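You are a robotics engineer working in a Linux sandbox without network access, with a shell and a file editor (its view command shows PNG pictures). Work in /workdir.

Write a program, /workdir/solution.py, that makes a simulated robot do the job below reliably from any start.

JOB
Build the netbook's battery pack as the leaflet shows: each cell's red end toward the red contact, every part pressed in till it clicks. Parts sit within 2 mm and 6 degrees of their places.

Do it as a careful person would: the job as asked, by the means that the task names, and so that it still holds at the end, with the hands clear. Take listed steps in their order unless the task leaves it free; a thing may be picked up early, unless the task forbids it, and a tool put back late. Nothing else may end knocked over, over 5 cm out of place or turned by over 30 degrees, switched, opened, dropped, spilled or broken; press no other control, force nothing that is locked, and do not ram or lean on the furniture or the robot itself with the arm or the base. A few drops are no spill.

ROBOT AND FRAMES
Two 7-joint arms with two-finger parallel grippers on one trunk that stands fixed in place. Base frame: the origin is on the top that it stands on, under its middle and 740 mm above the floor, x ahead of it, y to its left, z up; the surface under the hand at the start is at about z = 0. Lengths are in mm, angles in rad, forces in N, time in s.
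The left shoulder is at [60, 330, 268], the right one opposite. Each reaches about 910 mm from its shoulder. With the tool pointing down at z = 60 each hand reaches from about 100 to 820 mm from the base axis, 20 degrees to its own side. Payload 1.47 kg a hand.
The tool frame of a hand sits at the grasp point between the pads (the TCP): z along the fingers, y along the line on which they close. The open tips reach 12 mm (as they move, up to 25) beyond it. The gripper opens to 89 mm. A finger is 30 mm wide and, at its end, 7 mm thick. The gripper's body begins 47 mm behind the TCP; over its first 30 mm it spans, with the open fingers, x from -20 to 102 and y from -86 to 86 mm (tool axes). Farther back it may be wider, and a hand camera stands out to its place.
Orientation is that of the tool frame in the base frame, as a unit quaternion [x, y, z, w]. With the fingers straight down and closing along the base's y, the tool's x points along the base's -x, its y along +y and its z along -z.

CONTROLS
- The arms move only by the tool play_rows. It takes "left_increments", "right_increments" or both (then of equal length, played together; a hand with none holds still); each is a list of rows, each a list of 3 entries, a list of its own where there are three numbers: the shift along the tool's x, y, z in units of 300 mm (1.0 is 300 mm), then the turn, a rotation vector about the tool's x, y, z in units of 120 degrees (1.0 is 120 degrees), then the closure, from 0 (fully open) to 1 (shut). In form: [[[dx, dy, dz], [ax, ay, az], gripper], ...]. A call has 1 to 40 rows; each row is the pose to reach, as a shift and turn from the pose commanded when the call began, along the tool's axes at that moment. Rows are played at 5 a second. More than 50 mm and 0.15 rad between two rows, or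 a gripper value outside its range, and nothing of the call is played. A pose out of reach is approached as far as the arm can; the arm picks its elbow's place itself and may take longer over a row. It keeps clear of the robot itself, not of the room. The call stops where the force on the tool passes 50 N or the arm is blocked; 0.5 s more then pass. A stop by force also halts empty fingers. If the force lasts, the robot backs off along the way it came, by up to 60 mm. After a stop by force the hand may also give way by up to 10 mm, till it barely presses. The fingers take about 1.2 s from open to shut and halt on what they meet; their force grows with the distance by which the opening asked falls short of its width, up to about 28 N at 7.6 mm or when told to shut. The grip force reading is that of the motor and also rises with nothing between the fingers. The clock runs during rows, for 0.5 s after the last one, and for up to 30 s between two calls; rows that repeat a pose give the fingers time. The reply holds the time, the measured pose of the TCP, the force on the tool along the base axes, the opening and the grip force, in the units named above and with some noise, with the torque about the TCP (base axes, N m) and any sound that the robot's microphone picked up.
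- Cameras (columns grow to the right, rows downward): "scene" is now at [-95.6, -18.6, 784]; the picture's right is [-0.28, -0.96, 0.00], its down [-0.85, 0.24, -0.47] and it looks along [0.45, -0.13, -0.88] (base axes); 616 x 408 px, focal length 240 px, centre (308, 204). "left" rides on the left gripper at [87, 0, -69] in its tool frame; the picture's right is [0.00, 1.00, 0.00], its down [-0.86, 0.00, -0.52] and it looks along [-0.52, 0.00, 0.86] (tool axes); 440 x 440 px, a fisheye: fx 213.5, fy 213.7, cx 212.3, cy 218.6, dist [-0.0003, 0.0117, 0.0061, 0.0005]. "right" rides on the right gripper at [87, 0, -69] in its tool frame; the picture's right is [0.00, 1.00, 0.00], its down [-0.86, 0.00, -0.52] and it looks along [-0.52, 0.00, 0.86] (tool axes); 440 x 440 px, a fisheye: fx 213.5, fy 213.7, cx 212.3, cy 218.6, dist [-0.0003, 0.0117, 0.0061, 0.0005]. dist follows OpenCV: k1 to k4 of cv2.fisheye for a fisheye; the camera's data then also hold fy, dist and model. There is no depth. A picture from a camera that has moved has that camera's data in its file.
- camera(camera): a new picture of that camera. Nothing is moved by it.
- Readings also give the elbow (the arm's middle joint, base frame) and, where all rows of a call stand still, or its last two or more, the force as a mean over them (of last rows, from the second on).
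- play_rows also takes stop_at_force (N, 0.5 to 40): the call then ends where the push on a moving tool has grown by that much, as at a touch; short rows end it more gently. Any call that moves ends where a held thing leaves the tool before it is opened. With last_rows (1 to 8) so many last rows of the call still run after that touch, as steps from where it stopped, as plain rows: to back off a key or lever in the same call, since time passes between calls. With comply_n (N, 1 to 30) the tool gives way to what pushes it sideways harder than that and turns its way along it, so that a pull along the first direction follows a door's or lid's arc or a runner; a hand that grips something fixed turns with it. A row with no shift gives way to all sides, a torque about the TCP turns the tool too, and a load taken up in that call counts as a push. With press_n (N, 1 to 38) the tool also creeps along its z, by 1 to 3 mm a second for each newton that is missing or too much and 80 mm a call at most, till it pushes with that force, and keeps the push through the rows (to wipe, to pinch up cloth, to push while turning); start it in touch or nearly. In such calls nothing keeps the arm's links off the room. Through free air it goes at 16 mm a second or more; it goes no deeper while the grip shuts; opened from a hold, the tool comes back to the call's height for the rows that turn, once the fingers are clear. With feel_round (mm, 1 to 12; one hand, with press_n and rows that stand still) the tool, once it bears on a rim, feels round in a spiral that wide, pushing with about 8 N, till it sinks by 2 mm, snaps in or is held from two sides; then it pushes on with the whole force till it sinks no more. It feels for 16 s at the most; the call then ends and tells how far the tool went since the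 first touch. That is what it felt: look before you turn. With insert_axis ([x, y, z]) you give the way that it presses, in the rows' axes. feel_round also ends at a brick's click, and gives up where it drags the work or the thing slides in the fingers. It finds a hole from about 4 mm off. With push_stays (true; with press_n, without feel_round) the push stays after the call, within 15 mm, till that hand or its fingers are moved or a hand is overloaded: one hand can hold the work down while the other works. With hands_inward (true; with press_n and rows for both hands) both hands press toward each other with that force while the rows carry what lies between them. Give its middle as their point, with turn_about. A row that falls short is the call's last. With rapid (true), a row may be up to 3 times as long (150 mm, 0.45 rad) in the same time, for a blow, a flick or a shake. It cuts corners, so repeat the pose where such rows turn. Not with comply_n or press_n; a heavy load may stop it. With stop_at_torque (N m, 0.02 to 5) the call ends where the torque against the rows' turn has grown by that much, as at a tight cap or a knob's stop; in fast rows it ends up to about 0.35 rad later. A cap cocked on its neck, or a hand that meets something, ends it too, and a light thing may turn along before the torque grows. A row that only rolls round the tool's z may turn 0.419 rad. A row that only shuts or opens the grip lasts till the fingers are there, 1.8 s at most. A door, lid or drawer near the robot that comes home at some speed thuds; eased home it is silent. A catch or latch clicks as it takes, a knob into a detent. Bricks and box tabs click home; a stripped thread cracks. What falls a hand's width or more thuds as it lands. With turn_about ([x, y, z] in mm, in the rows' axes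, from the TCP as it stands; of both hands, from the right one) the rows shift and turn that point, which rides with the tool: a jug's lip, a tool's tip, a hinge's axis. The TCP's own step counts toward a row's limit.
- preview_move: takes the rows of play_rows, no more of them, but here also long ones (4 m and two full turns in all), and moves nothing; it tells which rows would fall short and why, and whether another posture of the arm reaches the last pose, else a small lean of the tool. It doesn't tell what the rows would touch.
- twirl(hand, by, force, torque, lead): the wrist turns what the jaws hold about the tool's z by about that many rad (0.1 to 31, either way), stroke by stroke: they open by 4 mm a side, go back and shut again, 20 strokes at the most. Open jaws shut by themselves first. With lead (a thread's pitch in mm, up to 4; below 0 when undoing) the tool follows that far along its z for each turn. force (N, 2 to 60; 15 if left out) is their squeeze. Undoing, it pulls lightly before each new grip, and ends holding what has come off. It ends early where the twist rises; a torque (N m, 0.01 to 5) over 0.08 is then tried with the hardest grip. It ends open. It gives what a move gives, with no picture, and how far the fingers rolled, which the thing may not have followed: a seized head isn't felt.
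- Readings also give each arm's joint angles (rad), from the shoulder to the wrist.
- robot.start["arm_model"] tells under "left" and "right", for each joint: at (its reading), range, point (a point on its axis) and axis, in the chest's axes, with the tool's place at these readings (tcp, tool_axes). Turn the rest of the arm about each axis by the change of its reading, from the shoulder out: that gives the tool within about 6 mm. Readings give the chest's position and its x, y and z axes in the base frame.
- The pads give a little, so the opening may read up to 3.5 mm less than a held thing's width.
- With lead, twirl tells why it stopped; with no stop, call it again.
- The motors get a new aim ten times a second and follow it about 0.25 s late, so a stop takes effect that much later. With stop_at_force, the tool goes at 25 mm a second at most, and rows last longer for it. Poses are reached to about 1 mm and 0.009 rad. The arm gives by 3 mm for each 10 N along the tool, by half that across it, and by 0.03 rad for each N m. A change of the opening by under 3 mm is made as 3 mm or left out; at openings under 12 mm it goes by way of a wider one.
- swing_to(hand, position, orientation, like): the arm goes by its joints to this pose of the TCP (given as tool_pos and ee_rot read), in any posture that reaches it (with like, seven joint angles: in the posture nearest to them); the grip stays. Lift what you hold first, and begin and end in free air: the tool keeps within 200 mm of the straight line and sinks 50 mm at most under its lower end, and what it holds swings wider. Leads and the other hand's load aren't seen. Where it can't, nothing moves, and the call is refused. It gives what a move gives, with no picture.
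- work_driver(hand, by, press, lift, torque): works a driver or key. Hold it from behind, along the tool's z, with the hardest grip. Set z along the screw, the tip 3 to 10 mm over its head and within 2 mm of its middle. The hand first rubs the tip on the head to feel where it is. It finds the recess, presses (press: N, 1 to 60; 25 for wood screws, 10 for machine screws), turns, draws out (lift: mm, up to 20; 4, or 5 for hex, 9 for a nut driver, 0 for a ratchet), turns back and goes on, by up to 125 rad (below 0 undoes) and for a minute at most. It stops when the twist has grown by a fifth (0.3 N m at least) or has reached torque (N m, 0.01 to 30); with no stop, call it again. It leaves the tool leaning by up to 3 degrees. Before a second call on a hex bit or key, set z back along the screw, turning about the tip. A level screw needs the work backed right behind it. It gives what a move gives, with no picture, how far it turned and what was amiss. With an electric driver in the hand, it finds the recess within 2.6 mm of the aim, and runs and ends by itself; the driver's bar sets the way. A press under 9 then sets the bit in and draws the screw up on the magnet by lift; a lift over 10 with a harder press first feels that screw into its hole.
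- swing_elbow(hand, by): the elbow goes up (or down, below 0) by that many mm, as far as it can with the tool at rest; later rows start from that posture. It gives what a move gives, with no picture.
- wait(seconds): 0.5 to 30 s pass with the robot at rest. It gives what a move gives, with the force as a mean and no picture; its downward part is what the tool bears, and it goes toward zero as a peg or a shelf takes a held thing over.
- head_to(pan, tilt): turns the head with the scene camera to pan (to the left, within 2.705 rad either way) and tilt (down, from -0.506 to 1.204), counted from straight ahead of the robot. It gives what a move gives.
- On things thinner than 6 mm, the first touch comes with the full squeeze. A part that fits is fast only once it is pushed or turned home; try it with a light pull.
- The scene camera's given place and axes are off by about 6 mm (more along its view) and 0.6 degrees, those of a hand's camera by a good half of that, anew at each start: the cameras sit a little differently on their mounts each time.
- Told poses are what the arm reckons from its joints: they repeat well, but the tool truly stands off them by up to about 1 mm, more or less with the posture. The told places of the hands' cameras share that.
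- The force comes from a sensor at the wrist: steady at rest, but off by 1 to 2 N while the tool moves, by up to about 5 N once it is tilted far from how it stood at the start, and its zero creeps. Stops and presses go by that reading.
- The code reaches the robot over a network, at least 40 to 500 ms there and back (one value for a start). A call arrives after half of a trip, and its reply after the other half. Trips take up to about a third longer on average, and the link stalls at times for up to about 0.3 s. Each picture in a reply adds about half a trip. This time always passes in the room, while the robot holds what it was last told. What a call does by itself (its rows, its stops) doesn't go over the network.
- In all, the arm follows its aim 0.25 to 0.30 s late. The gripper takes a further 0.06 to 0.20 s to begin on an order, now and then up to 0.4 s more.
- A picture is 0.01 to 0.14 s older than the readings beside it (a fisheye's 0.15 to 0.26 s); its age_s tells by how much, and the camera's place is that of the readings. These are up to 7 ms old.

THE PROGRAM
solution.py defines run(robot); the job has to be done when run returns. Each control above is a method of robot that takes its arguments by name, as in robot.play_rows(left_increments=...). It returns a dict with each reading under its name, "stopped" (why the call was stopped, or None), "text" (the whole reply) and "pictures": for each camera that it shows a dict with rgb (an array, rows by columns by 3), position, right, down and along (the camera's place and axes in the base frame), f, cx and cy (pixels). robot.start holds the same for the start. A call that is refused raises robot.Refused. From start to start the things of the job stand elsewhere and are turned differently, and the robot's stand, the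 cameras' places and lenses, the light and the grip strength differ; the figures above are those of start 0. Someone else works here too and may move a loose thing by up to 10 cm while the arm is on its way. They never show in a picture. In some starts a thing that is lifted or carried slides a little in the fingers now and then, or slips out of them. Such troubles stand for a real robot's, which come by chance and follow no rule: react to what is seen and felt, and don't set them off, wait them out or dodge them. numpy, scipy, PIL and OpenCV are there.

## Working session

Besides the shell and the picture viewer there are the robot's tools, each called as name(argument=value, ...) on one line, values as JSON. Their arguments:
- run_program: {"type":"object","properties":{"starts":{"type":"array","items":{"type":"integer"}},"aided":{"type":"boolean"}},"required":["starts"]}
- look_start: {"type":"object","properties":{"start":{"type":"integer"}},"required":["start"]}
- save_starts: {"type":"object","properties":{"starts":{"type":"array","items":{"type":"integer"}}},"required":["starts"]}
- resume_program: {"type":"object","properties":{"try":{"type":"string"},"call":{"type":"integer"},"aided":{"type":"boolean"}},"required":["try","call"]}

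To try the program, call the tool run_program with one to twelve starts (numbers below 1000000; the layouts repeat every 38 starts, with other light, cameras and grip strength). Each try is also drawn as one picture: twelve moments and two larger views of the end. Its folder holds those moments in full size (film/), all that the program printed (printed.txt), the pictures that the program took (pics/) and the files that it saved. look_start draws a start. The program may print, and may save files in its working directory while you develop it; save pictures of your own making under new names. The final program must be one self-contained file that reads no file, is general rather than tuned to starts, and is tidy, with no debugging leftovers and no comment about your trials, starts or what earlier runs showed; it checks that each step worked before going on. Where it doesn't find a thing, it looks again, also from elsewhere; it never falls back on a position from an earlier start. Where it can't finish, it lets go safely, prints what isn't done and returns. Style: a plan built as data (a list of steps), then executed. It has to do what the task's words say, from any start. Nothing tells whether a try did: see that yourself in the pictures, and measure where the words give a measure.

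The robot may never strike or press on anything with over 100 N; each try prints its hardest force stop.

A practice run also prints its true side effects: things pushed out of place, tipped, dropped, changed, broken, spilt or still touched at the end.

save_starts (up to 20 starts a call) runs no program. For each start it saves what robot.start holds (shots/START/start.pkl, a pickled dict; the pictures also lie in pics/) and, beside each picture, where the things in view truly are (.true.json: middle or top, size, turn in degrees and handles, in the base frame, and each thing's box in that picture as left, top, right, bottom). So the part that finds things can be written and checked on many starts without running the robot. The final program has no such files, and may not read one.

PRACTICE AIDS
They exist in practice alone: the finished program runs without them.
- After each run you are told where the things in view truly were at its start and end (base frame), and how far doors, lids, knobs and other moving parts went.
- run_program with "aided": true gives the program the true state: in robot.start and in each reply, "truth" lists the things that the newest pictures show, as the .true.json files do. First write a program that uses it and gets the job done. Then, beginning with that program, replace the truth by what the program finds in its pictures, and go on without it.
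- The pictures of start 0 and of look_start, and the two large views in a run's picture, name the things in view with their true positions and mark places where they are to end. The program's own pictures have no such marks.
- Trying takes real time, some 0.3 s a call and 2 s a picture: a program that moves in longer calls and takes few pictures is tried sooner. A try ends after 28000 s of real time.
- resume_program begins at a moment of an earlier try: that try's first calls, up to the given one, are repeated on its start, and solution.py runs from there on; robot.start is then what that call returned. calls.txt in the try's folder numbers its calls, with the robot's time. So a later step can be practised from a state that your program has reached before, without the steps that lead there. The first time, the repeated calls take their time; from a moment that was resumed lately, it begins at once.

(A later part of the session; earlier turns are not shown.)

```bash
cd /workdir && ls && cat build.sh && cat src/10_geometry.py src/20_things.py
```

```text
__pycache__
build.sh
c1.py
c10.py
c11.py
c12.py
c13.py
c2.py
c3.py
c4.py
c5.py
c6.py
c7.py
c8.py
c9.py
cal0.pkl
cal1.pkl
calib0.py
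calib1.py
data.py
dev.py
fake.py
fit0.py
g1.py
lib0.py
pack.py
pics
runs
shots
show0.py
solution.py
src
start0
summ.py
t1.py
t2.py
t3.py
vd.py
vis0.py
#!/bin/bash
cd /workdir && python3 - <<'P'
import glob
open('pack.py','w').write('\n\n'.join(open(f).read().rstrip('\n')+'\n' for f in sorted(glob.glob('src/*.py'))))
P
"""Builds the netbook's battery pack.

Poses are 4x4 matrices in the robot's base frame, in mm. A box is the matrix that maps the cube
[-1, 1]^3 onto it, so that it can be carried along by a pose like any other frame.
"""
import itertools
from contextlib import suppress
from dataclasses import dataclass
from functools import cache

import cv2
import numpy as np
from numpy import radians
from numpy.linalg import inv, norm
from scipy.spatial import ConvexHull
from scipy.spatial.transform import Rotation

X, Y, Z = np.eye(3)


class Setback(Exception):
    """Something did not go as planned; the step may be tried again."""


# ---------------------------------------------------------------------------------- geometry

def pose(shift=(0, 0, 0), turn=(0, 0, 0)):
    """Poses from shifts and rotation vectors."""
    shift, turn = np.broadcast_arrays(np.asarray(shift, float), np.asarray(turn, float))
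    out = np.tile(np.eye(4), shift.shape[:-1] + (1, 1))
    out[..., :3, :3] = Rotation.from_rotvec(turn.reshape(-1, 3).copy()).as_matrix().reshape(shift.shape + (3,))
    out[..., :3, 3] = shift
    return out


def spin(axis, degrees):
    return pose(turn=np.multiply.outer(radians(degrees), axis))


def frame(x, z, at=(0, 0, 0)):
    """Poses whose z axis lies along z, and whose x axis lies as near to x as it can."""
    x, z, at = np.broadcast_arrays(x, unit(z), at)
    y = unit(np.cross(z, x))
    out = pose(at)
    out[..., :3, :3] = np.stack([np.cross(y, z), y, z], -1)
    return out


def unit(v):
    return v / np.maximum(norm(v, axis=-1, keepdims=True), 1e-9)


def place(T):
    return T[..., :3, 3]


def carry(T, points):
    return points @ T[:3, :3].T + T[:3, 3]


def turn_of(T):
    return Rotation.from_matrix(T[:3, :3]).as_rotvec()


def offset(a, b):
    """The shift and the turn, along the base's axes, that take pose a to pose b."""
    return np.r_[place(b) - place(a), turn_of(b @ inv(a))]


def moved(T, by):
    """Pose T after such a shift and turn."""
    return pose(place(T) + by[:3], by[3:]) @ pose(-place(T)) @ T


def box(x0, x1, y0, y1, z0, z1):
    out = np.diag([abs(x1 - x0) / 2, abs(y1 - y0) / 2, abs(z1 - z0) / 2, 1])
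    out[:3, 3] = (x0 + x1) / 2, (y0 + y1) / 2, (z0 + z1) / 2
    return out


def block(size, at=(0, 0, 0)):
    return pose(at) @ np.diag([*np.divide(size, 2), 1])


def corners(b):
    return carry(b, np.array(list(itertools.product((-1., 1.), repeat=3))))


def clearance(a, b, enough=20.):
    """The least gap between the boxes a (..., n) and b (..., m), counted up to `enough`."""
    size_a, size_b = norm(a[..., :3, :3], axis=-2), norm(b[..., :3, :3], axis=-2)
    axes_a, axes_b = a[..., :3, :3] / size_a[..., None, :], b[..., :3, :3] / size_b[..., None, :]
    apart = place(a)[..., :, None, :] - place(b)[..., None, :, :]
    local = np.einsum('...nmi,...mij->...nmj', apart, axes_b)
    gap = norm(np.maximum(abs(local) - size_b[..., None, :, :], 0), axis=-1) - norm(size_a, axis=-1)[..., None]
    near = np.nonzero(gap < enough)
    ea, eb = (np.broadcast_to(e, gap.shape + (3, 3))[near].swapaxes(1, 2)
              for e in (a[..., :, None, :3, :3], b[..., None, :, :3, :3]))
    ways = unit(np.concatenate([ea, eb, np.cross(ea[:, :, None], eb[:, None]).reshape(-1, 9, 3)], 1))
    spans = abs(ways @ np.concatenate([ea, eb], 1).swapaxes(1, 2)).sum(-1)
    splits = abs(ways @ apart[near][..., None])[..., 0] - spans
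    gap[near] = np.where(spans > 1e-3, splits, -np.inf).max(-1)
    return np.minimum(gap.min((-1, -2)), enough)


def crosses(starts, ends, boxes):
    """Which of the line segments pass through one of the boxes."""
    into = inv(boxes)
    a, b = (np.einsum('mij,...j->...mi', into[:, :3, :3], p) + into[:, :3, 3] for p in (starts, ends))
    way = np.where(abs(b - a) < 1e-9, 1e-9, b - a)
    low, high = (-1 - a) / way, (1 - a) / way
    enter, leave = np.minimum(low, high).max(-1), np.maximum(low, high).min(-1)
    return ((enter < leave) & (leave > 0) & (enter < 1)).any(-1)


def ramp(value, low, high):
    return np.clip((value - low) / (high - low), 0, 1)
# ------------------------------------------------------------------------------------ things

def dots(xs, ys, zs):
    return np.array(list(itertools.product(xs, ys, zs)), float)


def rod(length, radius):
    return np.array([carry(spin(X, a), np.array([s * length / 2, radius, 0])) for a in range(0, 360, 15) for s in (1, -1)])


@dataclass(eq=False)
class Mark:
    """What tells a part from itself turned by `flip`: points that have a colour, unless `screen` hides them."""
    flip: np.ndarray
    colour: str
    points: np.ndarray
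    screen: tuple = ()


@dataclass(eq=False)
class Kind:
    """A kind of part. Its x axis runs along it, y goes through its faces, and z is up once it is seated."""
    name: str
    size: tuple
    depth: float            # how far below its top the finger tips hold it for seating
    turns: np.ndarray       # the turns that leave it as it is
    shape: dict             # its colours, each with the corners of the convex pieces that have it
    blind: tuple = ()       # boxes that hide those pieces from the sides where they have another colour
    mark: Mark = None

    @property
    def box(self):
        return block(self.size)

    @property
    def thin(self):
        return self.size[1] < 10


def contact(colour):
    return Kind(f'{colour} contact', (41, 5, 19), 5, np.array([np.eye(4), *spin(np.eye(3), 180)]),
                {colour: [corners(block((41, 4.2, 19)))]})


BLACK, RED, LINK = contact('black'), contact('red'), contact('yellow')
CIRCUIT = Kind('protection board', (110, 7, 19), 7, spin(Z, [0]),
               {'circuit': [corners(box(-55, 55, 3.4, 3.5, -9.5, 9.5))],
                'lacquer': [corners(box(-55, 55, 0.5, 3.1, -9.5, 9.5))]}, [box(-70, 70, 3.2, 3.3, -25, 25)],
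               Mark(spin(Y, 180), 'white', dots((39, 44, 49), (-2.5, -1.5), (8,)), [box(-55, 55, 0.5, 3.5, -9, 9)]))
CONNECTOR = Kind('blade connector', (34, 7, 19), 7, spin(Z, [0, 180]), {'blue': [corners(block((34, 7, 19)))]}, (),
                 Mark(spin(Y, 180), 'blue', dots(range(-12, 13), (-3.5, 3.5), (-4, -7)), [block((34, 6, 19))]))
CELL = Kind('cell', (65, 18, 18), 12, spin(X, np.arange(0, 360, 15)), {'cell': [rod(65, 9)]},
            [box(s * 32.6, s * 32.7, -15, 15, -15, 15) for s in (1, -1)],
            Mark(spin(Z, 180), 'red', dots((24, 26, 28), (0,), (0,))))
LID = Kind('lid', (232, 58, 14), 10, spin(Z, [0]), {'grey': [corners(box(-116, 116, -29, 29, 6.9, 7))]}, (),
           Mark(spin(Z, 180), 'grey', dots(range(68, 95, 2), (-8, -3, 2, 7), (7,))))


@dataclass(eq=False)
class Thing:
    kind: Kind
    pose: np.ndarray
    seated: bool = False

    @property
    def box(self):
        return self.pose @ self.kind.box


# The fixtures and the furniture, in the frame of the work board: on the table, under the board's middle.
BOARD_TOP = 12.
BOARD = box(-150, 150, -380, 380, 0, BOARD_TOP)
NEST_MIDDLE = pose((-10, 0, 0))
NEST = NEST_MIDDLE @ np.array([box(s * 30, s * 37.7, -45.1, 45.1, 12, 20) for s in (1, -1)]
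                              + [box(-22.1, 22.1, s * 117, s * 124.7, 12, 20) for s in (1, -1)])
HOLDERS = np.array([block((47.4, 12.8, 9), (75, y, 16.5)) for y in (170, 220, 270, 320)]
                   + [block((14.4, 117.4, 8.6), (-15, 245, 16.3)), block((14.4, 41.4, 8.6), (-85, 245, 16.3))])
CRADLES = np.array([block((20.6, 51.4, 8), (x, y, 16)) for x in (85, 10, -65) for y in (-195, -299.5)])
ROOM = np.array([box(-900, 900, -1500, 1500, -100, 0), BOARD,
                 pose((165, 0, 0)) @ spin(Y, 20) @ box(0, 100, -290, 290, 0, 290),     # the leaflet
                 box(380, 500, -1500, 1500, 0, 1500), box(-900, 900, 628, 700, 0, 1500),  # the walls
                 box(-900, 900, -900, -630, 0, 280)])                                  # the next bench
POLE = box(-130, 55, -55, 55, 0, 900)
SHELL = np.array([box(-29.2, 29.2, -116, 116, 12, 23)]
                 + [box(-25, 25, s * 110.5, s * 113.7, 12, 33.2) for s in (1, -1)])


def tops(boxes):
    """The top faces of upright boxes, as thin convex pieces."""
    return [corners(b @ box(-1, 1, -1, 1, 0.98, 1)) for b in boxes]


class Bench:
    """What is known of the scene."""

    def __init__(self):
        self.board = self.shell = None
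        self.things = []

    def clutter(self, but=()):
        """Everything that stands on the table or the work board."""
        loose = [t.box for t in self.things if t not in but]
        return np.array([*self.board @ np.concatenate([HOLDERS, CRADLES, NEST]), *self.shell @ SHELL, *loose])

    def boxes(self, but=()):
        return np.array([*self.board @ ROOM, POLE, *self.clutter(but)])

    def ground(self, points):
        """The height of the work board or the table under the points."""
        return BOARD_TOP * (abs(carry(inv(self.board @ BOARD), points)[..., :2]) < 1).all(-1)

    def parking(self, arm):
        return frame(X, -Z, carry(self.board, np.array([50, arm.sign * 370, 230])))
```

```bash
cd /workdir && cat src/30_vision.py
```

```text
# ------------------------------------------------------------------------------------ seeing

MAT = np.array([60., 95., 72.])
COLOURS = {     # how like each colour a pixel is, from its warmth, its greenness and its lightness
    'green': lambda warm, green, light: ramp(green, 0.03, 0.1) * ramp(warm, 0.15, 0.05),
    'grey': lambda warm, green, light: ramp(np.hypot(green, warm / 2), 0.11, 0.05) * ramp(light, 50, 130),
    'white': lambda warm, green, light: ramp(np.hypot(green, warm / 3), 0.12, 0.07) * ramp(light, 60, 200),
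    'black': lambda warm, green, light: ramp(green, 0.11, 0.05) * ramp(light, 110, 45),
    'red': lambda warm, green, light: ramp(warm, 0.12, 0.3) * ramp(green, -0.04, -0.12),
    'yellow': lambda warm, green, light: ramp(warm, 0.14, 0.3) * ramp(green, 0, 0.05),
    'blue': lambda warm, green, light: ramp(warm, -0.14, -0.3) * ramp(green, -0.14, -0.09),
    'cell': lambda warm, green, light: ramp(green, 0, -0.11),
    'lacquer': lambda warm, green, light: ramp(green, 0.15, 0.2) * ramp(warm, 0.08, 0.03),
    'circuit': lambda warm, green, light: cv2.morphologyEx(
        ramp(green - 0.7 * warm, 0.155, 0.125) * ramp(green, 0.04, 0.075) * ramp(warm, 0.1, 0.05),
        cv2.MORPH_OPEN, np.ones((3, 3))),
}


@dataclass(eq=False)
class Guess:
    """A pose known only roughly, to within `slack` (mm along, then degrees about its own axes).

    If it is the pose of something that can be seen, `shape` and `blind` are those of its kind."""
    pose: np.ndarray
    slack: tuple
    shape: dict = None
    blind: tuple = ()

    def __post_init__(self):
        self.prior = self.pose


class Shot:
    """A picture, and the place from which it was taken."""

    def __init__(self, picture, told, mount, cover):
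        self.picture, self.told, self.mount, self.cover = picture, told, mount, cover
        self.wobble = Guess(np.eye(4), (0.4, 0.4, 0.4, 0.1, 0.1, 0.1))
        rgb = picture['rgb'].astype(np.float32)
        red, green, blue = rgb.transpose(2, 0, 1)
        mat = rgb[(green > 1.25 * red) & (green > 1.1 * blue) & (green > 30)]
        self.rgb = rgb * (MAT / np.median(mat, 0) if len(mat) > 1000 else 1).astype(np.float32)
        red, green, blue = cv2.GaussianBlur(self.rgb, (0, 0), 0.6).transpose(2, 0, 1)
        total = red + green + blue + 6
        self.tones = (red - blue) / total, (green - (red + blue) / 2) / total, total / 3
        self.maps = {}

    @property
    def camera(self):
        return self.told @ self.mount.pose @ self.wobble.pose

    def likeness(self, colour):
        if colour not in self.maps:
            self.maps[colour] = COLOURS[colour](*self.tones).astype(np.float32)
        return self.maps[colour]

    def project(self, points):
        lens, local = self.picture, carry(inv(self.camera), points)
        if 'dist' in lens:
            angle = np.arctan2(norm(local[..., :2], axis=-1), local[..., 2])[..., None]
            flat = unit(local[..., :2]) * angle * np.polyval([*lens['dist'][::-1], 1], angle ** 2)
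        else:
            flat = local[..., :2] / np.maximum(local[..., 2:], 1)
        return flat * (lens['f'], lens.get('fy', lens['f'])) + (lens['cx'], lens['cy'])

    def sees(self, points, cover=()):
        pixels, size = self.project(points), np.array(self.rgb.shape[1::-1])
        seen = ((pixels > 5) & (pixels < size - 6)).all(-1)
        if 'dist' in self.picture:
            seen &= norm(pixels - size / 2, axis=-1) < 0.5 * size[0]
        seen[seen] = ~crosses(points[seen], place(self.camera), np.array([*self.cover, *cover]))
        return seen

    @staticmethod
    def sample(image, pixels):
        return cv2.remap(image, pixels.astype(np.float32), None, cv2.INTER_LINEAR, borderMode=cv2.BORDER_REPLICATE)

    def outline(self, body, colour, cover):
        """Points on the visible outline of a body's pieces of one colour, and for each the direction that leads out of it."""
        eye, points, normals, cones = place(self.camera), [], [], []
        for piece in body.shape[colour]:
            vertices = np.vstack([carry(body.pose, piece), eye])
            hull = ConvexHull(vertices)
            facing = (hull.simplices == len(piece)).any(1)
            cones.append(hull.equations[facing])
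            for (a, b, _), plane in zip(vertices[np.sort(hull.simplices[facing])], cones[-1]):
                count = int(min(norm(b - a) / 2, 40)) + 1
                points.append(a + np.outer((np.arange(count) + 0.5) / count, b - a))
                normals.append(np.tile(plane[:3], (count, 1)))
        points, normals = np.vstack(points), np.vstack(normals)
        beside = points + 1.5 * normals
        free = self.sees(beside, cover) & self.sees(points, [*cover, *(body.pose @ b for b in body.blind)])
        for cone in cones:
            free &= (beside @ cone[:, :3].T + cone[:, 3]).max(1) > 0
        return points[free], normals[free]

    def edges(self, colour, points, normals, reach):
        """How far (mm) outward of each point the colour ends, how clear that edge is, and a pixel's size there."""
        pixels = self.project(points)
        way = self.project(points + normals) - pixels
        grain = 1 / norm(way, axis=1)
        span = int(2 * (reach / np.median(grain) + 1))
        steps = np.arange(-span - 6, span + 7) / 2
        line = pixels[:, None] + unit(way)[:, None] * steps[:, None]
        like, rgb = self.sample(self.likeness(colour), line), self.sample(self.rgb, line)
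        fall = cv2.filter2D(like, -1, np.array([[1, 1, 1, 1, 1, 0, 0, 0, -1, -1, -1, -1, -1]]) / 5)[:, 6:-6]
        change = cv2.filter2D(rgb, -1, np.array([[1, 2, 2, 0, -2, -2, -1]]) / 5)[:, 6:-6]
        if colour not in ('grey', 'black'):     # a change of shade alone counts for little
            hue = unit(np.einsum('nt,ntc->nc', like, rgb))[:, None]
            change = change - 0.85 * hue * (change * hue).sum(-1, keepdims=True)
        change = norm(change, axis=-1)
        steps, rows = steps[6:-6], np.arange(len(points))
        score = np.maximum(fall, 0) * np.sqrt(change) * np.exp(-(2 * steps / span) ** 2)
        near = abs(steps - steps[score.argmax(1), None]) <= 1.5
        peak = np.maximum(change * near - 0.7 * (change * near).max(1, keepdims=True), 0) + 1e-6 * near
        return peak @ steps / peak.sum(1) * grain, np.maximum(fall[rows, score.argmax(1)], 0), grain


def adjust(bodies, shots, cover, reaches=(5, 3, 1.5, 1, 1), lenses=()):
    """Moves the bodies and the `lenses` till the outlines lie on the edges in the pictures."""
    guesses = [*bodies, *lenses]
    slots = {guess: slice(6 * i, 6 * i + 6) for i, guess in enumerate(guesses)}
    stiffness = np.concatenate([np.r_[g.slack[:3], radians(g.slack[3:])] for g in guesses]) ** -2.
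    for reach in reaches:
        matrix = np.diag(stiffness)
        pull = stiffness * np.concatenate([offset(np.eye(4), inv(g.pose) @ g.prior) for g in guesses])
        for body, colour, shot in ((b, c, s) for b in bodies for c in b.shape for s in shots):
            points, normals = shot.outline(body, colour, cover)
            if len(points) < 3:
                continue
            miss, clear, grain = shot.edges(colour, points, normals, reach)
            rates = np.zeros((len(points), len(pull)))
            for guess, at in ((body, body.pose), (shot.mount, shot.camera), (shot.wobble, shot.camera)):
                if guess in slots:
                    way = normals @ at[:3, :3] * (1 if guess is body else -1)
                    rates[:, slots[guess]] = np.hstack([way, np.cross(carry(inv(at), points), way)])
            weights = clear ** 2 / grain ** 2 / (1 + (miss / (0.4 * reach * np.maximum(1, grain))) ** 2)
            matrix += rates.T * weights @ rates
            pull += rates.T * weights @ miss
        step = np.linalg.solve(matrix, pull)
        for guess, slot in slots.items():
            guess.pose = guess.pose @ pose(*step[slot].reshape(2, 3))


def support(body, shots, cover):
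    """How well the pictures bear out a body's outline, from 0 to 1."""
    total, weight = 0., 5.
    for colour, shot in itertools.product(body.shape, shots):
        points, normals = shot.outline(body, colour, cover)
        if len(points) >= 3:
            miss, clear, grain = shot.edges(colour, points, normals, 1.5)
            total += (clear / (1 + (miss / grain) ** 2) / grain).sum()
            weight += (1 / grain).sum()
    return total / weight


def rectangles(view, size, band, turns):
    """For each pixel of a view, how well a rectangle fits there, and at which of the turns it fits best."""
    half = int(norm(size) / 2 + band) + 1
    along, across = np.mgrid[-half:half + 1, -half:half + 1]
    scores = []
    for turn in radians(turns):
        depth = np.minimum(size[0] / 2 - abs(along * np.cos(turn) + across * np.sin(turn)),
                           size[1] / 2 - abs(across * np.cos(turn) - along * np.sin(turn)))
        inside, outside = (depth > 0) & (depth < band), (depth < 0) & (depth > -band)
        scores.append(cv2.filter2D(view, -1, np.float32(inside / inside.sum() - outside / outside.sum())))
    return np.max(scores, 0), turns[np.argmax(scores, 0)]


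def told_place(picture):
    return frame(picture['right'], picture['along'], picture['position'])


def find_board(picture):
    """The work board's pose, roughly, or None."""
    shot = Shot(picture, told_place(picture), Guess(np.eye(4), ()), [])
    points = dots(np.arange(-50, 800, 5), np.arange(-800, 800, 5), [BOARD_TOP]).reshape(170, 320, 3)
    view = shot.sample(shot.likeness('green'), shot.project(points))
    scores, turns = rectangles(view, 2 * BOARD.diagonal()[:2] / 5, 5, np.arange(-20, 21, 2))
    best = np.unravel_index(scores.argmax(), scores.shape)
    return pose(points[best] * (1, 1, 0)) @ spin(Z, turns[best]) if scores[best] > 0.2 else None


def sightings(kind, shot, bench, region, cover):
    """Yields (score, place, turn) for what may be a part of this kind, within a region (x0, x1, y0, y1)."""
    length, width, height = sorted(kind.size, reverse=True)
    grain = 1.5 if width < 30 else 3
    xs, ys = (np.arange(low - length / 2, high + length / 2, grain) for low, high in np.reshape(region, (2, 2)))
    points = np.stack(np.meshgrid(xs, ys, 0., indexing='ij'), -1)[:, :, 0]
    points[..., 2] = bench.ground(points) + (height / 2 if kind is CELL else height)
    coarse = points[::3, ::3]
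    steep = unit(place(shot.camera) - coarse)[..., 2] > 0.55
    steep[steep] = shot.sees(coarse[steep], cover)
    if not steep.any():
        return []
    seen = steep.repeat(3, 0).repeat(3, 1)[:len(xs), :len(ys)]
    window = np.ix_(seen.any(1), seen.any(0))
    points, seen = points[window], seen[window]
    view = shot.sample(shot.likeness(next(iter(kind.shape))), shot.project(points)) * np.float32(seen)
    scores, turns = rectangles(view, np.array([length, width]) / grain, 7 / grain if kind is CIRCUIT else 4.5 / grain,
                               np.arange(0, 180, min(12, 600 / length)))
    peaks = (scores == cv2.dilate(scores, np.ones((9, 9)))) & (scores > 0.2)
    return zip(scores[peaks], points[peaks], turns[peaks])


def rests(kind, spot, turn, eye, bench):
    """The ways in which a part may rest that was seen at this spot: lying, leaning or standing."""
    lying = spin(Z, turn) @ (spin(X, 90) if kind.thin else np.eye(4))
    ground, height = bench.ground(spot), min(kind.size)
    ways = [(lying, ground + height / 2, (5, 0.3, 5, 0.7, 10, 0.7) if kind.thin else (5, 5, 0.3, 0.7, 0.7, 10))]
    ways += [(lying @ spin(X, roll), (ground + BOARD_TOP + height) / 2, (5, 5, 5, 20 if kind.thin else 0.1, 20, 20))
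             for roll in ((0, 35, -35) if kind.thin else (0,))]
    if kind.thin:
        ways.append((spin(Z, turn), ground + kind.size[2] / 2, (5, 5, 0.3, 0.7, 0.7, 10)))
    return [(pose(eye + (spot - eye) * (z - eye[2]) / (spot[2] - eye[2])) @ way, slack) for way, z, slack in ways]


def berths(kind, bench):
    """The poses that a part has in the holders that are made for it."""
    if kind is CELL:
        return [(bench.board @ pose((*c[:2, 3], 26)) @ spin(Z, 90), (5, 0.5, 0.3, 0.1, 1, 1)) for c in CRADLES]
    return [(bench.board @ pose((*h[:2, 3], 24.5)) @ spin(Z, turn + 90 * (h[1, 1] > h[0, 0])), (1, 1, 0.3, 3, 1, 2))
            for h in HOLDERS if abs(2 * h.diagonal()[:2].max() - kind.size[0] - 7) < 2 for turn in (0, 180)]


def orient(kind, at, shots, cover):
    """The pose of a part, turned round if its mark says so, and how sure that is (0 to 1)."""
    if not kind.mark:
        return at, 1.
    ways, shares = (at, at @ kind.mark.flip), []
    for way in ways:
        points, hidden = carry(way, kind.mark.points), [*cover, *(way @ b for b in kind.mark.screen)]
        likes = [shot.sample(shot.likeness(kind.mark.colour), shot.project(points)[None])[0][shot.sees(points, hidden)]
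                 for shot in shots]
        shares.append(np.mean([like.mean() for like in likes if len(like) > 1] or np.nan))
    lead = np.subtract(*np.nan_to_num(shares, nan=0.4))
    return ways[int(lead < 0)], abs(lead)


def find(kind, shots, bench, region, known, count=1, starts=()):
    """The parts of a kind that the pictures show in a region, apart from the `known` things: (support, thing)."""
    cover = bench.clutter([t for t in bench.things if t not in known])
    tall = np.array([POLE, *bench.shell @ SHELL, *(t.box for t in known)])
    seen = sorted(((*s, shot) for shot in shots for s in sightings(kind, shot, bench, region, tall)), key=lambda s: -s[0])
    starts = [*starts, *(b for b in berths(kind, bench) if (np.reshape(region, (2, 2)) - b[0][:2, 3:]).prod(1).max() < 0)]
    tried = []
    for _, spot, turn, shot in seen:
        if len(tried) < 2 * count + 2 and all(norm(spot - other) > 8 for other in tried):
            tried.append(spot)
            starts += rests(kind, spot, turn, place(shot.camera), bench)
    found = []
    for start, slack in starts:
        guess = Guess(start, slack, kind.shape, kind.blind)
        views = [s for s in shots if unit(place(s.camera - start))[2] > 0.55 and s.sees(place(start)[None])[0]]
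        views = sorted(views, key=lambda s: norm(place(s.camera - start)))[:4]
        near = cover[norm(place(cover - start), axis=1) < 250]
        adjust([guess], views, near, (6, 4, 3, 2, 1))
        thing, score = Thing(kind, orient(kind, guess.pose, views, near)[0]), support(guess, views, near)
        if slack[4] > 15:
            gaps = sorted(abs(clearance(thing.box[None], under, 5)) for under in (*(bench.board @ ROOM[:2])[:, None], cover))
            score *= 0.95 - 0.04 * (gaps[0] + gaps[1])
        found.append((score, thing))
    best = []
    for score, thing in sorted(found, key=lambda f: -f[0]):
        if all(clearance(thing.box[None], other.box[None]) > -3 for other in [*known, *(b[1] for b in best)]):
            best.append((score, thing))
    return [b for b in best[:count] if b[0] > 0.2]


def calibrate(shots, board):
    """Finds the cameras' places on the hands from their pictures of the fixtures; gives the board's pose."""
    mounts = list({shot.mount: 0 for shot in shots})
    guess = Guess(board, (20, 20, 0.01, 0.01, 0.01, 2), {'green': tops([BOARD])})
    adjust([guess], shots, (), (35, 25, 15, 10, 6, 4), mounts)
    guess.shape['grey'] = tops([*NEST_MIDDLE @ SHELL, *NEST, *HOLDERS])
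    adjust([guess], shots, (), (6, 4, 3, 2), mounts)
    adjust([guess], shots, (), (1.5, 1, 1), mounts + [shot.wobble for shot in shots])
    return guess.pose, support(guess, shots, ())
```

```bash
cd /workdir && cat src/40_arm.py src/45_grips.py
```

```text
# -------------------------------------------------------------------------------------- arms

OPEN = 89.
PAD = 30.
LINKS = np.array([box(-60, 60, -65, 100, -190, 50), box(-48, 48, -50, 115, -48, 200),  # from the shoulder,
                  box(-45, 97, -72, 45, 190, 338), box(-65, 97, -102, 42, 248, 470),    # the arm stretched up
                  box(-65, 15, -88, 42, 460, 678), box(-140, 15, -50, 50, 585, 735)])


def tip(width):
    """How far the finger tips reach beyond the TCP at this opening."""
    return np.sqrt(55 ** 2 - (width / 2 - 9) ** 2) - 29.6


def gripper(width):
    """The gripper as boxes in the tool frame; the first four are the fingers."""
    y, z = width / 2, tip(width)
    side = [(7, 0, 6), (12.5, 6, 48), (32, 38, 62), (54, 54, 92)]
    fingers = [box(-PAD / 2, PAD / 2, s * y, s * (y + out), z - a, z - b) for out, a, b in side for s in (1, -1)]
    return np.array(fingers + [box(-38, 38, -52, 52, -150, -45), box(-58, -33, -20, 20, -123, -85),
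                               box(30, 110, -22, 22, -105, -60)])


class Arm:
    """One arm: its kinematics, its readings and its elementary moves."""

    def __init__(self, side, start, call):
        self.side, self.call, model = side, call, start['arm_model'][side]
        chest = frame(start['chest axes'][0], start['chest axes'][2], start['chest position'])
        self.limits, self.reference = np.array(model['range']), np.array(model['at'])
        self.pivots, self.axes = carry(chest, np.array(model['point'])), unit(model['axis'] @ chest[:3, :3].T)
        self.twists = np.zeros((7, 4, 4))
        self.twists[:, :3, :3] = np.cross(np.eye(3), self.axes[:, None])
        self.twists[:, :3, 3] = np.cross(self.pivots, self.axes)
        self.tool = chest @ frame(model['tool_axes'][0], model['tool_axes'][2], model['tcp'])
        self.shoulder = self.pivots[1]
        self.sign = np.sign(self.shoulder[1])
        self.sense = np.sign(self.axes[0, 2])     # the left arm is the mirror image of the right one
        self.links = inv(self.chain(np.zeros(7))[:6]) @ pose(self.shoulder) @ np.diag([1, self.sense, 1, 1]) @ LINKS
        self.load = self.held = self.grasped = None     # the thing in the fingers, its pose there, the opening
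        self.read(start)
        self.mount = Guess(inv(self.pose) @ told_place(start['pictures'][side]), (2.5, 2.5, 6, 0.35, 0.35, 0.35))
        self.asked = self.width

    def read(self, reply):
        self.pose = pose(reply[self.side + '_tool_pos'], Rotation.from_quat(reply[self.side + '_ee_rot']).as_rotvec())
        self.joints, self.force, self.torque, self.width = (
            np.array(reply[f'{self.side}_{name}']) for name in ('joint angles', 'ft_force', 'wrist_torque', 'width'))

    def chain(self, joints):
        """How each link has moved from where it is in the arm's model."""
        angle = (joints - self.reference)[..., None, None]
        out = np.eye(4) + np.sin(angle) * self.twists + (1 - np.cos(angle)) * (self.twists @ self.twists)
        for i in range(1, 7):
            out[..., i, :, :] = out[..., i - 1, :, :] @ out[..., i, :, :]
        return out

    def tcp(self, joints):
        return self.chain(joints)[..., 6, :, :] @ self.tool

    def body(self, joints, hand):
        """The boxes of the links, followed by the boxes `hand`, which are given in the tool frame."""
        chain = self.chain(joints)
        return np.concatenate([chain[..., :6, :, :] @ self.links, chain[..., 6:, :, :] @ self.tool @ hand], -3)

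    def solve(self, targets, seeds):
        """Joint angles that reach the targets, with the third joint as in the seeds; NaN where there are none."""
        joints = np.array(np.broadcast_to(seeds, np.broadcast_shapes(targets.shape[:-2] + (7,), seeds.shape)))
        free = [0, 1, 3, 4, 5]
        for _ in range(14):
            chain = self.chain(joints)
            tcp, links = chain[..., 6, :, :] @ self.tool, chain[..., free, :, :]
            axes, pivots = ((links[..., :3, :3] @ v[free, :, None])[..., 0] for v in (self.axes, self.pivots))
            levers = place(tcp)[..., None, :] - pivots - place(links)
            rates = np.concatenate([np.cross(axes, levers) / 300, np.cross(axes, tcp[..., None, :3, 2])], -1)
            miss = np.concatenate([place(targets - tcp) / 300, (targets - tcp)[..., :3, 2]], -1)
            step = np.linalg.solve(rates @ rates.swapaxes(-1, -2) + 1e-3 * np.eye(5), rates @ miss[..., None])[..., 0]
            joints[..., free] += step / np.maximum(1, abs(step).max(-1, keepdims=True) / 0.5)
        left = inv(self.tcp(joints)) @ targets
        joints[..., 6] += np.arctan2(left[..., 1, 0], left[..., 0, 0]) * np.sign(self.axes[6] @ self.tool[:3, 2])
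        joints = (joints + np.pi) % (2 * np.pi) - np.pi
        within = (joints > self.limits[:, 0] + 0.25) & (joints < self.limits[:, 1] - 0.25)
        joints[(norm(miss, axis=-1) > 0.005) | ~within.all(-1)] = np.nan
        return joints

    def postures(self, targets, near):
        """For each target a few postures and how awkward each of them is, coming from the joints `near`."""
        wrist = place(targets) - 240 * targets[:, :3, 2] - self.shoulder
        seeds = np.array([[-third, 0.2, third, 1.7, fifth, 1.3, 0]
                          for third in (0, 0.7, -0.7) for fifth in (0, 1.4, -1.4)])
        seeds = seeds + np.outer(self.sense * np.arctan2(wrist[:, 1], wrist[:, 0]), np.eye(7)[0])[:, None]
        joints = self.solve(targets[:, None], seeds)
        cost = (joints[..., 2] ** 2 + 0.15 * joints[..., 4] ** 2 + 3 * ramp(abs(joints[..., 5]), 0.5, 0)
                + 3 * ramp(abs(joints[..., 6]), 2.4, 3) + 3 * ramp(joints[..., 3], 2.65, 3)
                + 0.3 * abs(joints - near).max(-1))
        return joints, np.nan_to_num(cost, nan=np.inf)

    def hand(self):
        """The gripper and what it holds, as boxes in the tool frame."""
        own = gripper(self.width)
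        return np.concatenate([own, [self.held @ self.load.kind.box]]) if self.load else own

    def boxes(self):
        return self.body(self.joints, self.hand())

    def swing(self, joints, target):
        reply = self.call('swing_to', hand=self.side, position=place(target).tolist(), like=joints.tolist(),
                          orientation=Rotation.from_matrix(target[:3, :3]).as_quat().tolist())
        if reply['stopped']:
            raise Setback(f'the {self.side} arm was stopped: {reply["stopped"]}')

    def slide(self, target, step=25., feel=None):
        """Moves in a straight line. With `feel` (N) it ends at a touch; tells whether it got there."""
        by = offset(self.pose, target)
        count = int(np.clip(np.ceil(max(norm(by[:3]) / step, norm(by[3:]) / 0.1)), 1, 40))
        steps = [inv(self.pose) @ moved(self.pose, by * (k + 1) / count) for k in range(count)]
        rows = [[(place(s) / 300).tolist(), (turn_of(s) / radians(120)).tolist(),
                 float(np.clip(1 - self.asked / OPEN, 0, 1))] for s in steps]
        reply = self.call('play_rows', **{self.side + '_increments': rows}, **({'stop_at_force': feel} if feel else {}))
        return not reply['stopped']

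    def settle(self, target, within=0.25):
        """Moves to a pose nearby, and corrects what is left of the way."""
        for _ in range(4):
            left = offset(self.pose, target)
            if norm(left[:3]) < within and norm(left[3:]) < within / 40:
                break
            if not self.slide(target, feel=6):
                return False
        return True

    def grip(self, width):
        self.asked = width
        self.slide(self.pose)

    def withdraw(self, distance):
        self.slide(self.pose @ pose(-distance * Z), step=12)
# ------------------------------------------------------------------------------------- grips

@dataclass(eq=False)
class Grip:
    """A way to hold a part."""
    tool: np.ndarray    # the tool's pose in the part's frame
    width: float
    cost: float
    gap: float = 5.     # between each finger and the part, before they close

    def boxes(self):
        """The room that the gripper takes up while it closes, in the part's frame."""
        return self.tool @ np.concatenate([gripper(self.width)[:2], gripper(self.width + 2 * self.gap)])


def grips(kind, closing, approach, depths, shifts, pitches=(0,)):
    """Grips that close along one axis of a part and come in along another, rated by how much of it they cover."""
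    size, across = np.array(kind.size), np.cross(closing, approach)
    width, found = abs(closing) @ size, []
    pad = dots(np.arange(0.5 - PAD / 2, PAD / 2), [0], tip(width) - np.arange(0.25, 20, 0.5))
    for depth, shift, pitch, sign in itertools.product(depths, shifts, pitches, (1, -1)):
        tips = across * shift + approach * (depth - abs(approach) @ size / 2 - PAD / 2 * abs(np.sin(radians(pitch))))
        tool = frame(sign * across, approach, tips) @ spin(Y, sign * pitch) @ pose(-tip(width) * Z)
        area = (abs(carry(tool, pad)) < size / 2).all(1).sum() / 2
        if area > 25:
            found.append(Grip(tool, width, 80 / area + abs(pitch) / 40))
    return found


@cache
def seating_grips(kind):
    """The grips with which a part can be put into the shell: from above, by its faces."""
    reach = {CIRCUIT: 24, LID: 30, CELL: 16}.get(kind, 14)
    upright = grips(kind, Y, -Z, [kind.depth], np.arange(-reach, reach + 1, 2))
    return [Grip(turn @ g.tool, g.width, g.cost + (g.tool[0, 3] / reach) ** 2 * 2) for g in upright for turn in kind.turns]


def takeovers(kind, grip):
    """The seating grips that the other hand can take while this grip holds, each with its cost."""
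    options = seating_grips(kind)
    room = clearance(np.array([g.boxes() for g in options]), grip.boxes(), 5)
    return [(g.cost + (5 - r) / 3, g) for g, r in zip(options, room) if r > 1.5]


@cache
def lifting_grips(kind):
    """The grips with which a thin part that lies can be lifted and handed over: by its ends or its edges."""
    length, thickness, _ = kind.size
    found = []
    for side in (Y, -Y)[:1 if kind is CIRCUIT else 2]:
        depths, pitches = thickness - np.array([0.3, 1.3, 2.5]), (0, 15, -15, 30, -30)
        found += grips(kind, Z, -side, depths, [s * d for s in (1, -1) for d in np.arange(18, length / 2 + 4, 3)], pitches)
        if length < OPEN - 15:
            found += grips(kind, X, -side, depths, np.arange(-15, 16, 3), pitches)
    rated = [(min([cost for cost, _ in takeovers(kind, g)], default=np.inf), g) for g in found]
    return [Grip(g.tool, g.width, 1 + g.cost + cost) for cost, g in rated if cost < np.inf]


def ways_to_pick(thing, bench):
    """The grips for which there is room where the thing is now, with their costs."""
    kind = thing.kind
    options = [g for g in seating_grips(kind) + (lifting_grips(kind) if kind.thin else [])
               if (thing.pose @ g.tool)[2, 2] < -0.7]
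    options = [Grip(g.tool, g.width, g.cost + (5 - gap) / 3, gap) for g in options for gap in (5, 3, 1.5)]
    if not options:
        return []
    hands = thing.pose @ np.array([g.boxes() for g in options])
    around = bench.boxes([thing])
    table, board = (clearance(hands, around[i:i + 1], 4) for i in (0, 1))
    beside = clearance(hands @ np.diag([1, 1, 0.5, 1]), around[1:2], 4)
    rest = clearance(hands, around[2:], 4)
    costs = (np.array([g.cost + 2 * (1 + (thing.pose @ g.tool)[2, 2]) for g in options])
             + ramp(np.minimum(rest, beside), 2, 0) + 2 * np.maximum(-rest, 0) + 2 * np.maximum(-np.minimum(table, board), 0))
    fits = (rest > -2) & (np.minimum(table, board) > -1)
    return [Grip(g.tool, g.width, cost, g.gap) for g, cost, fit in zip(options, costs, fits) if fit]
```

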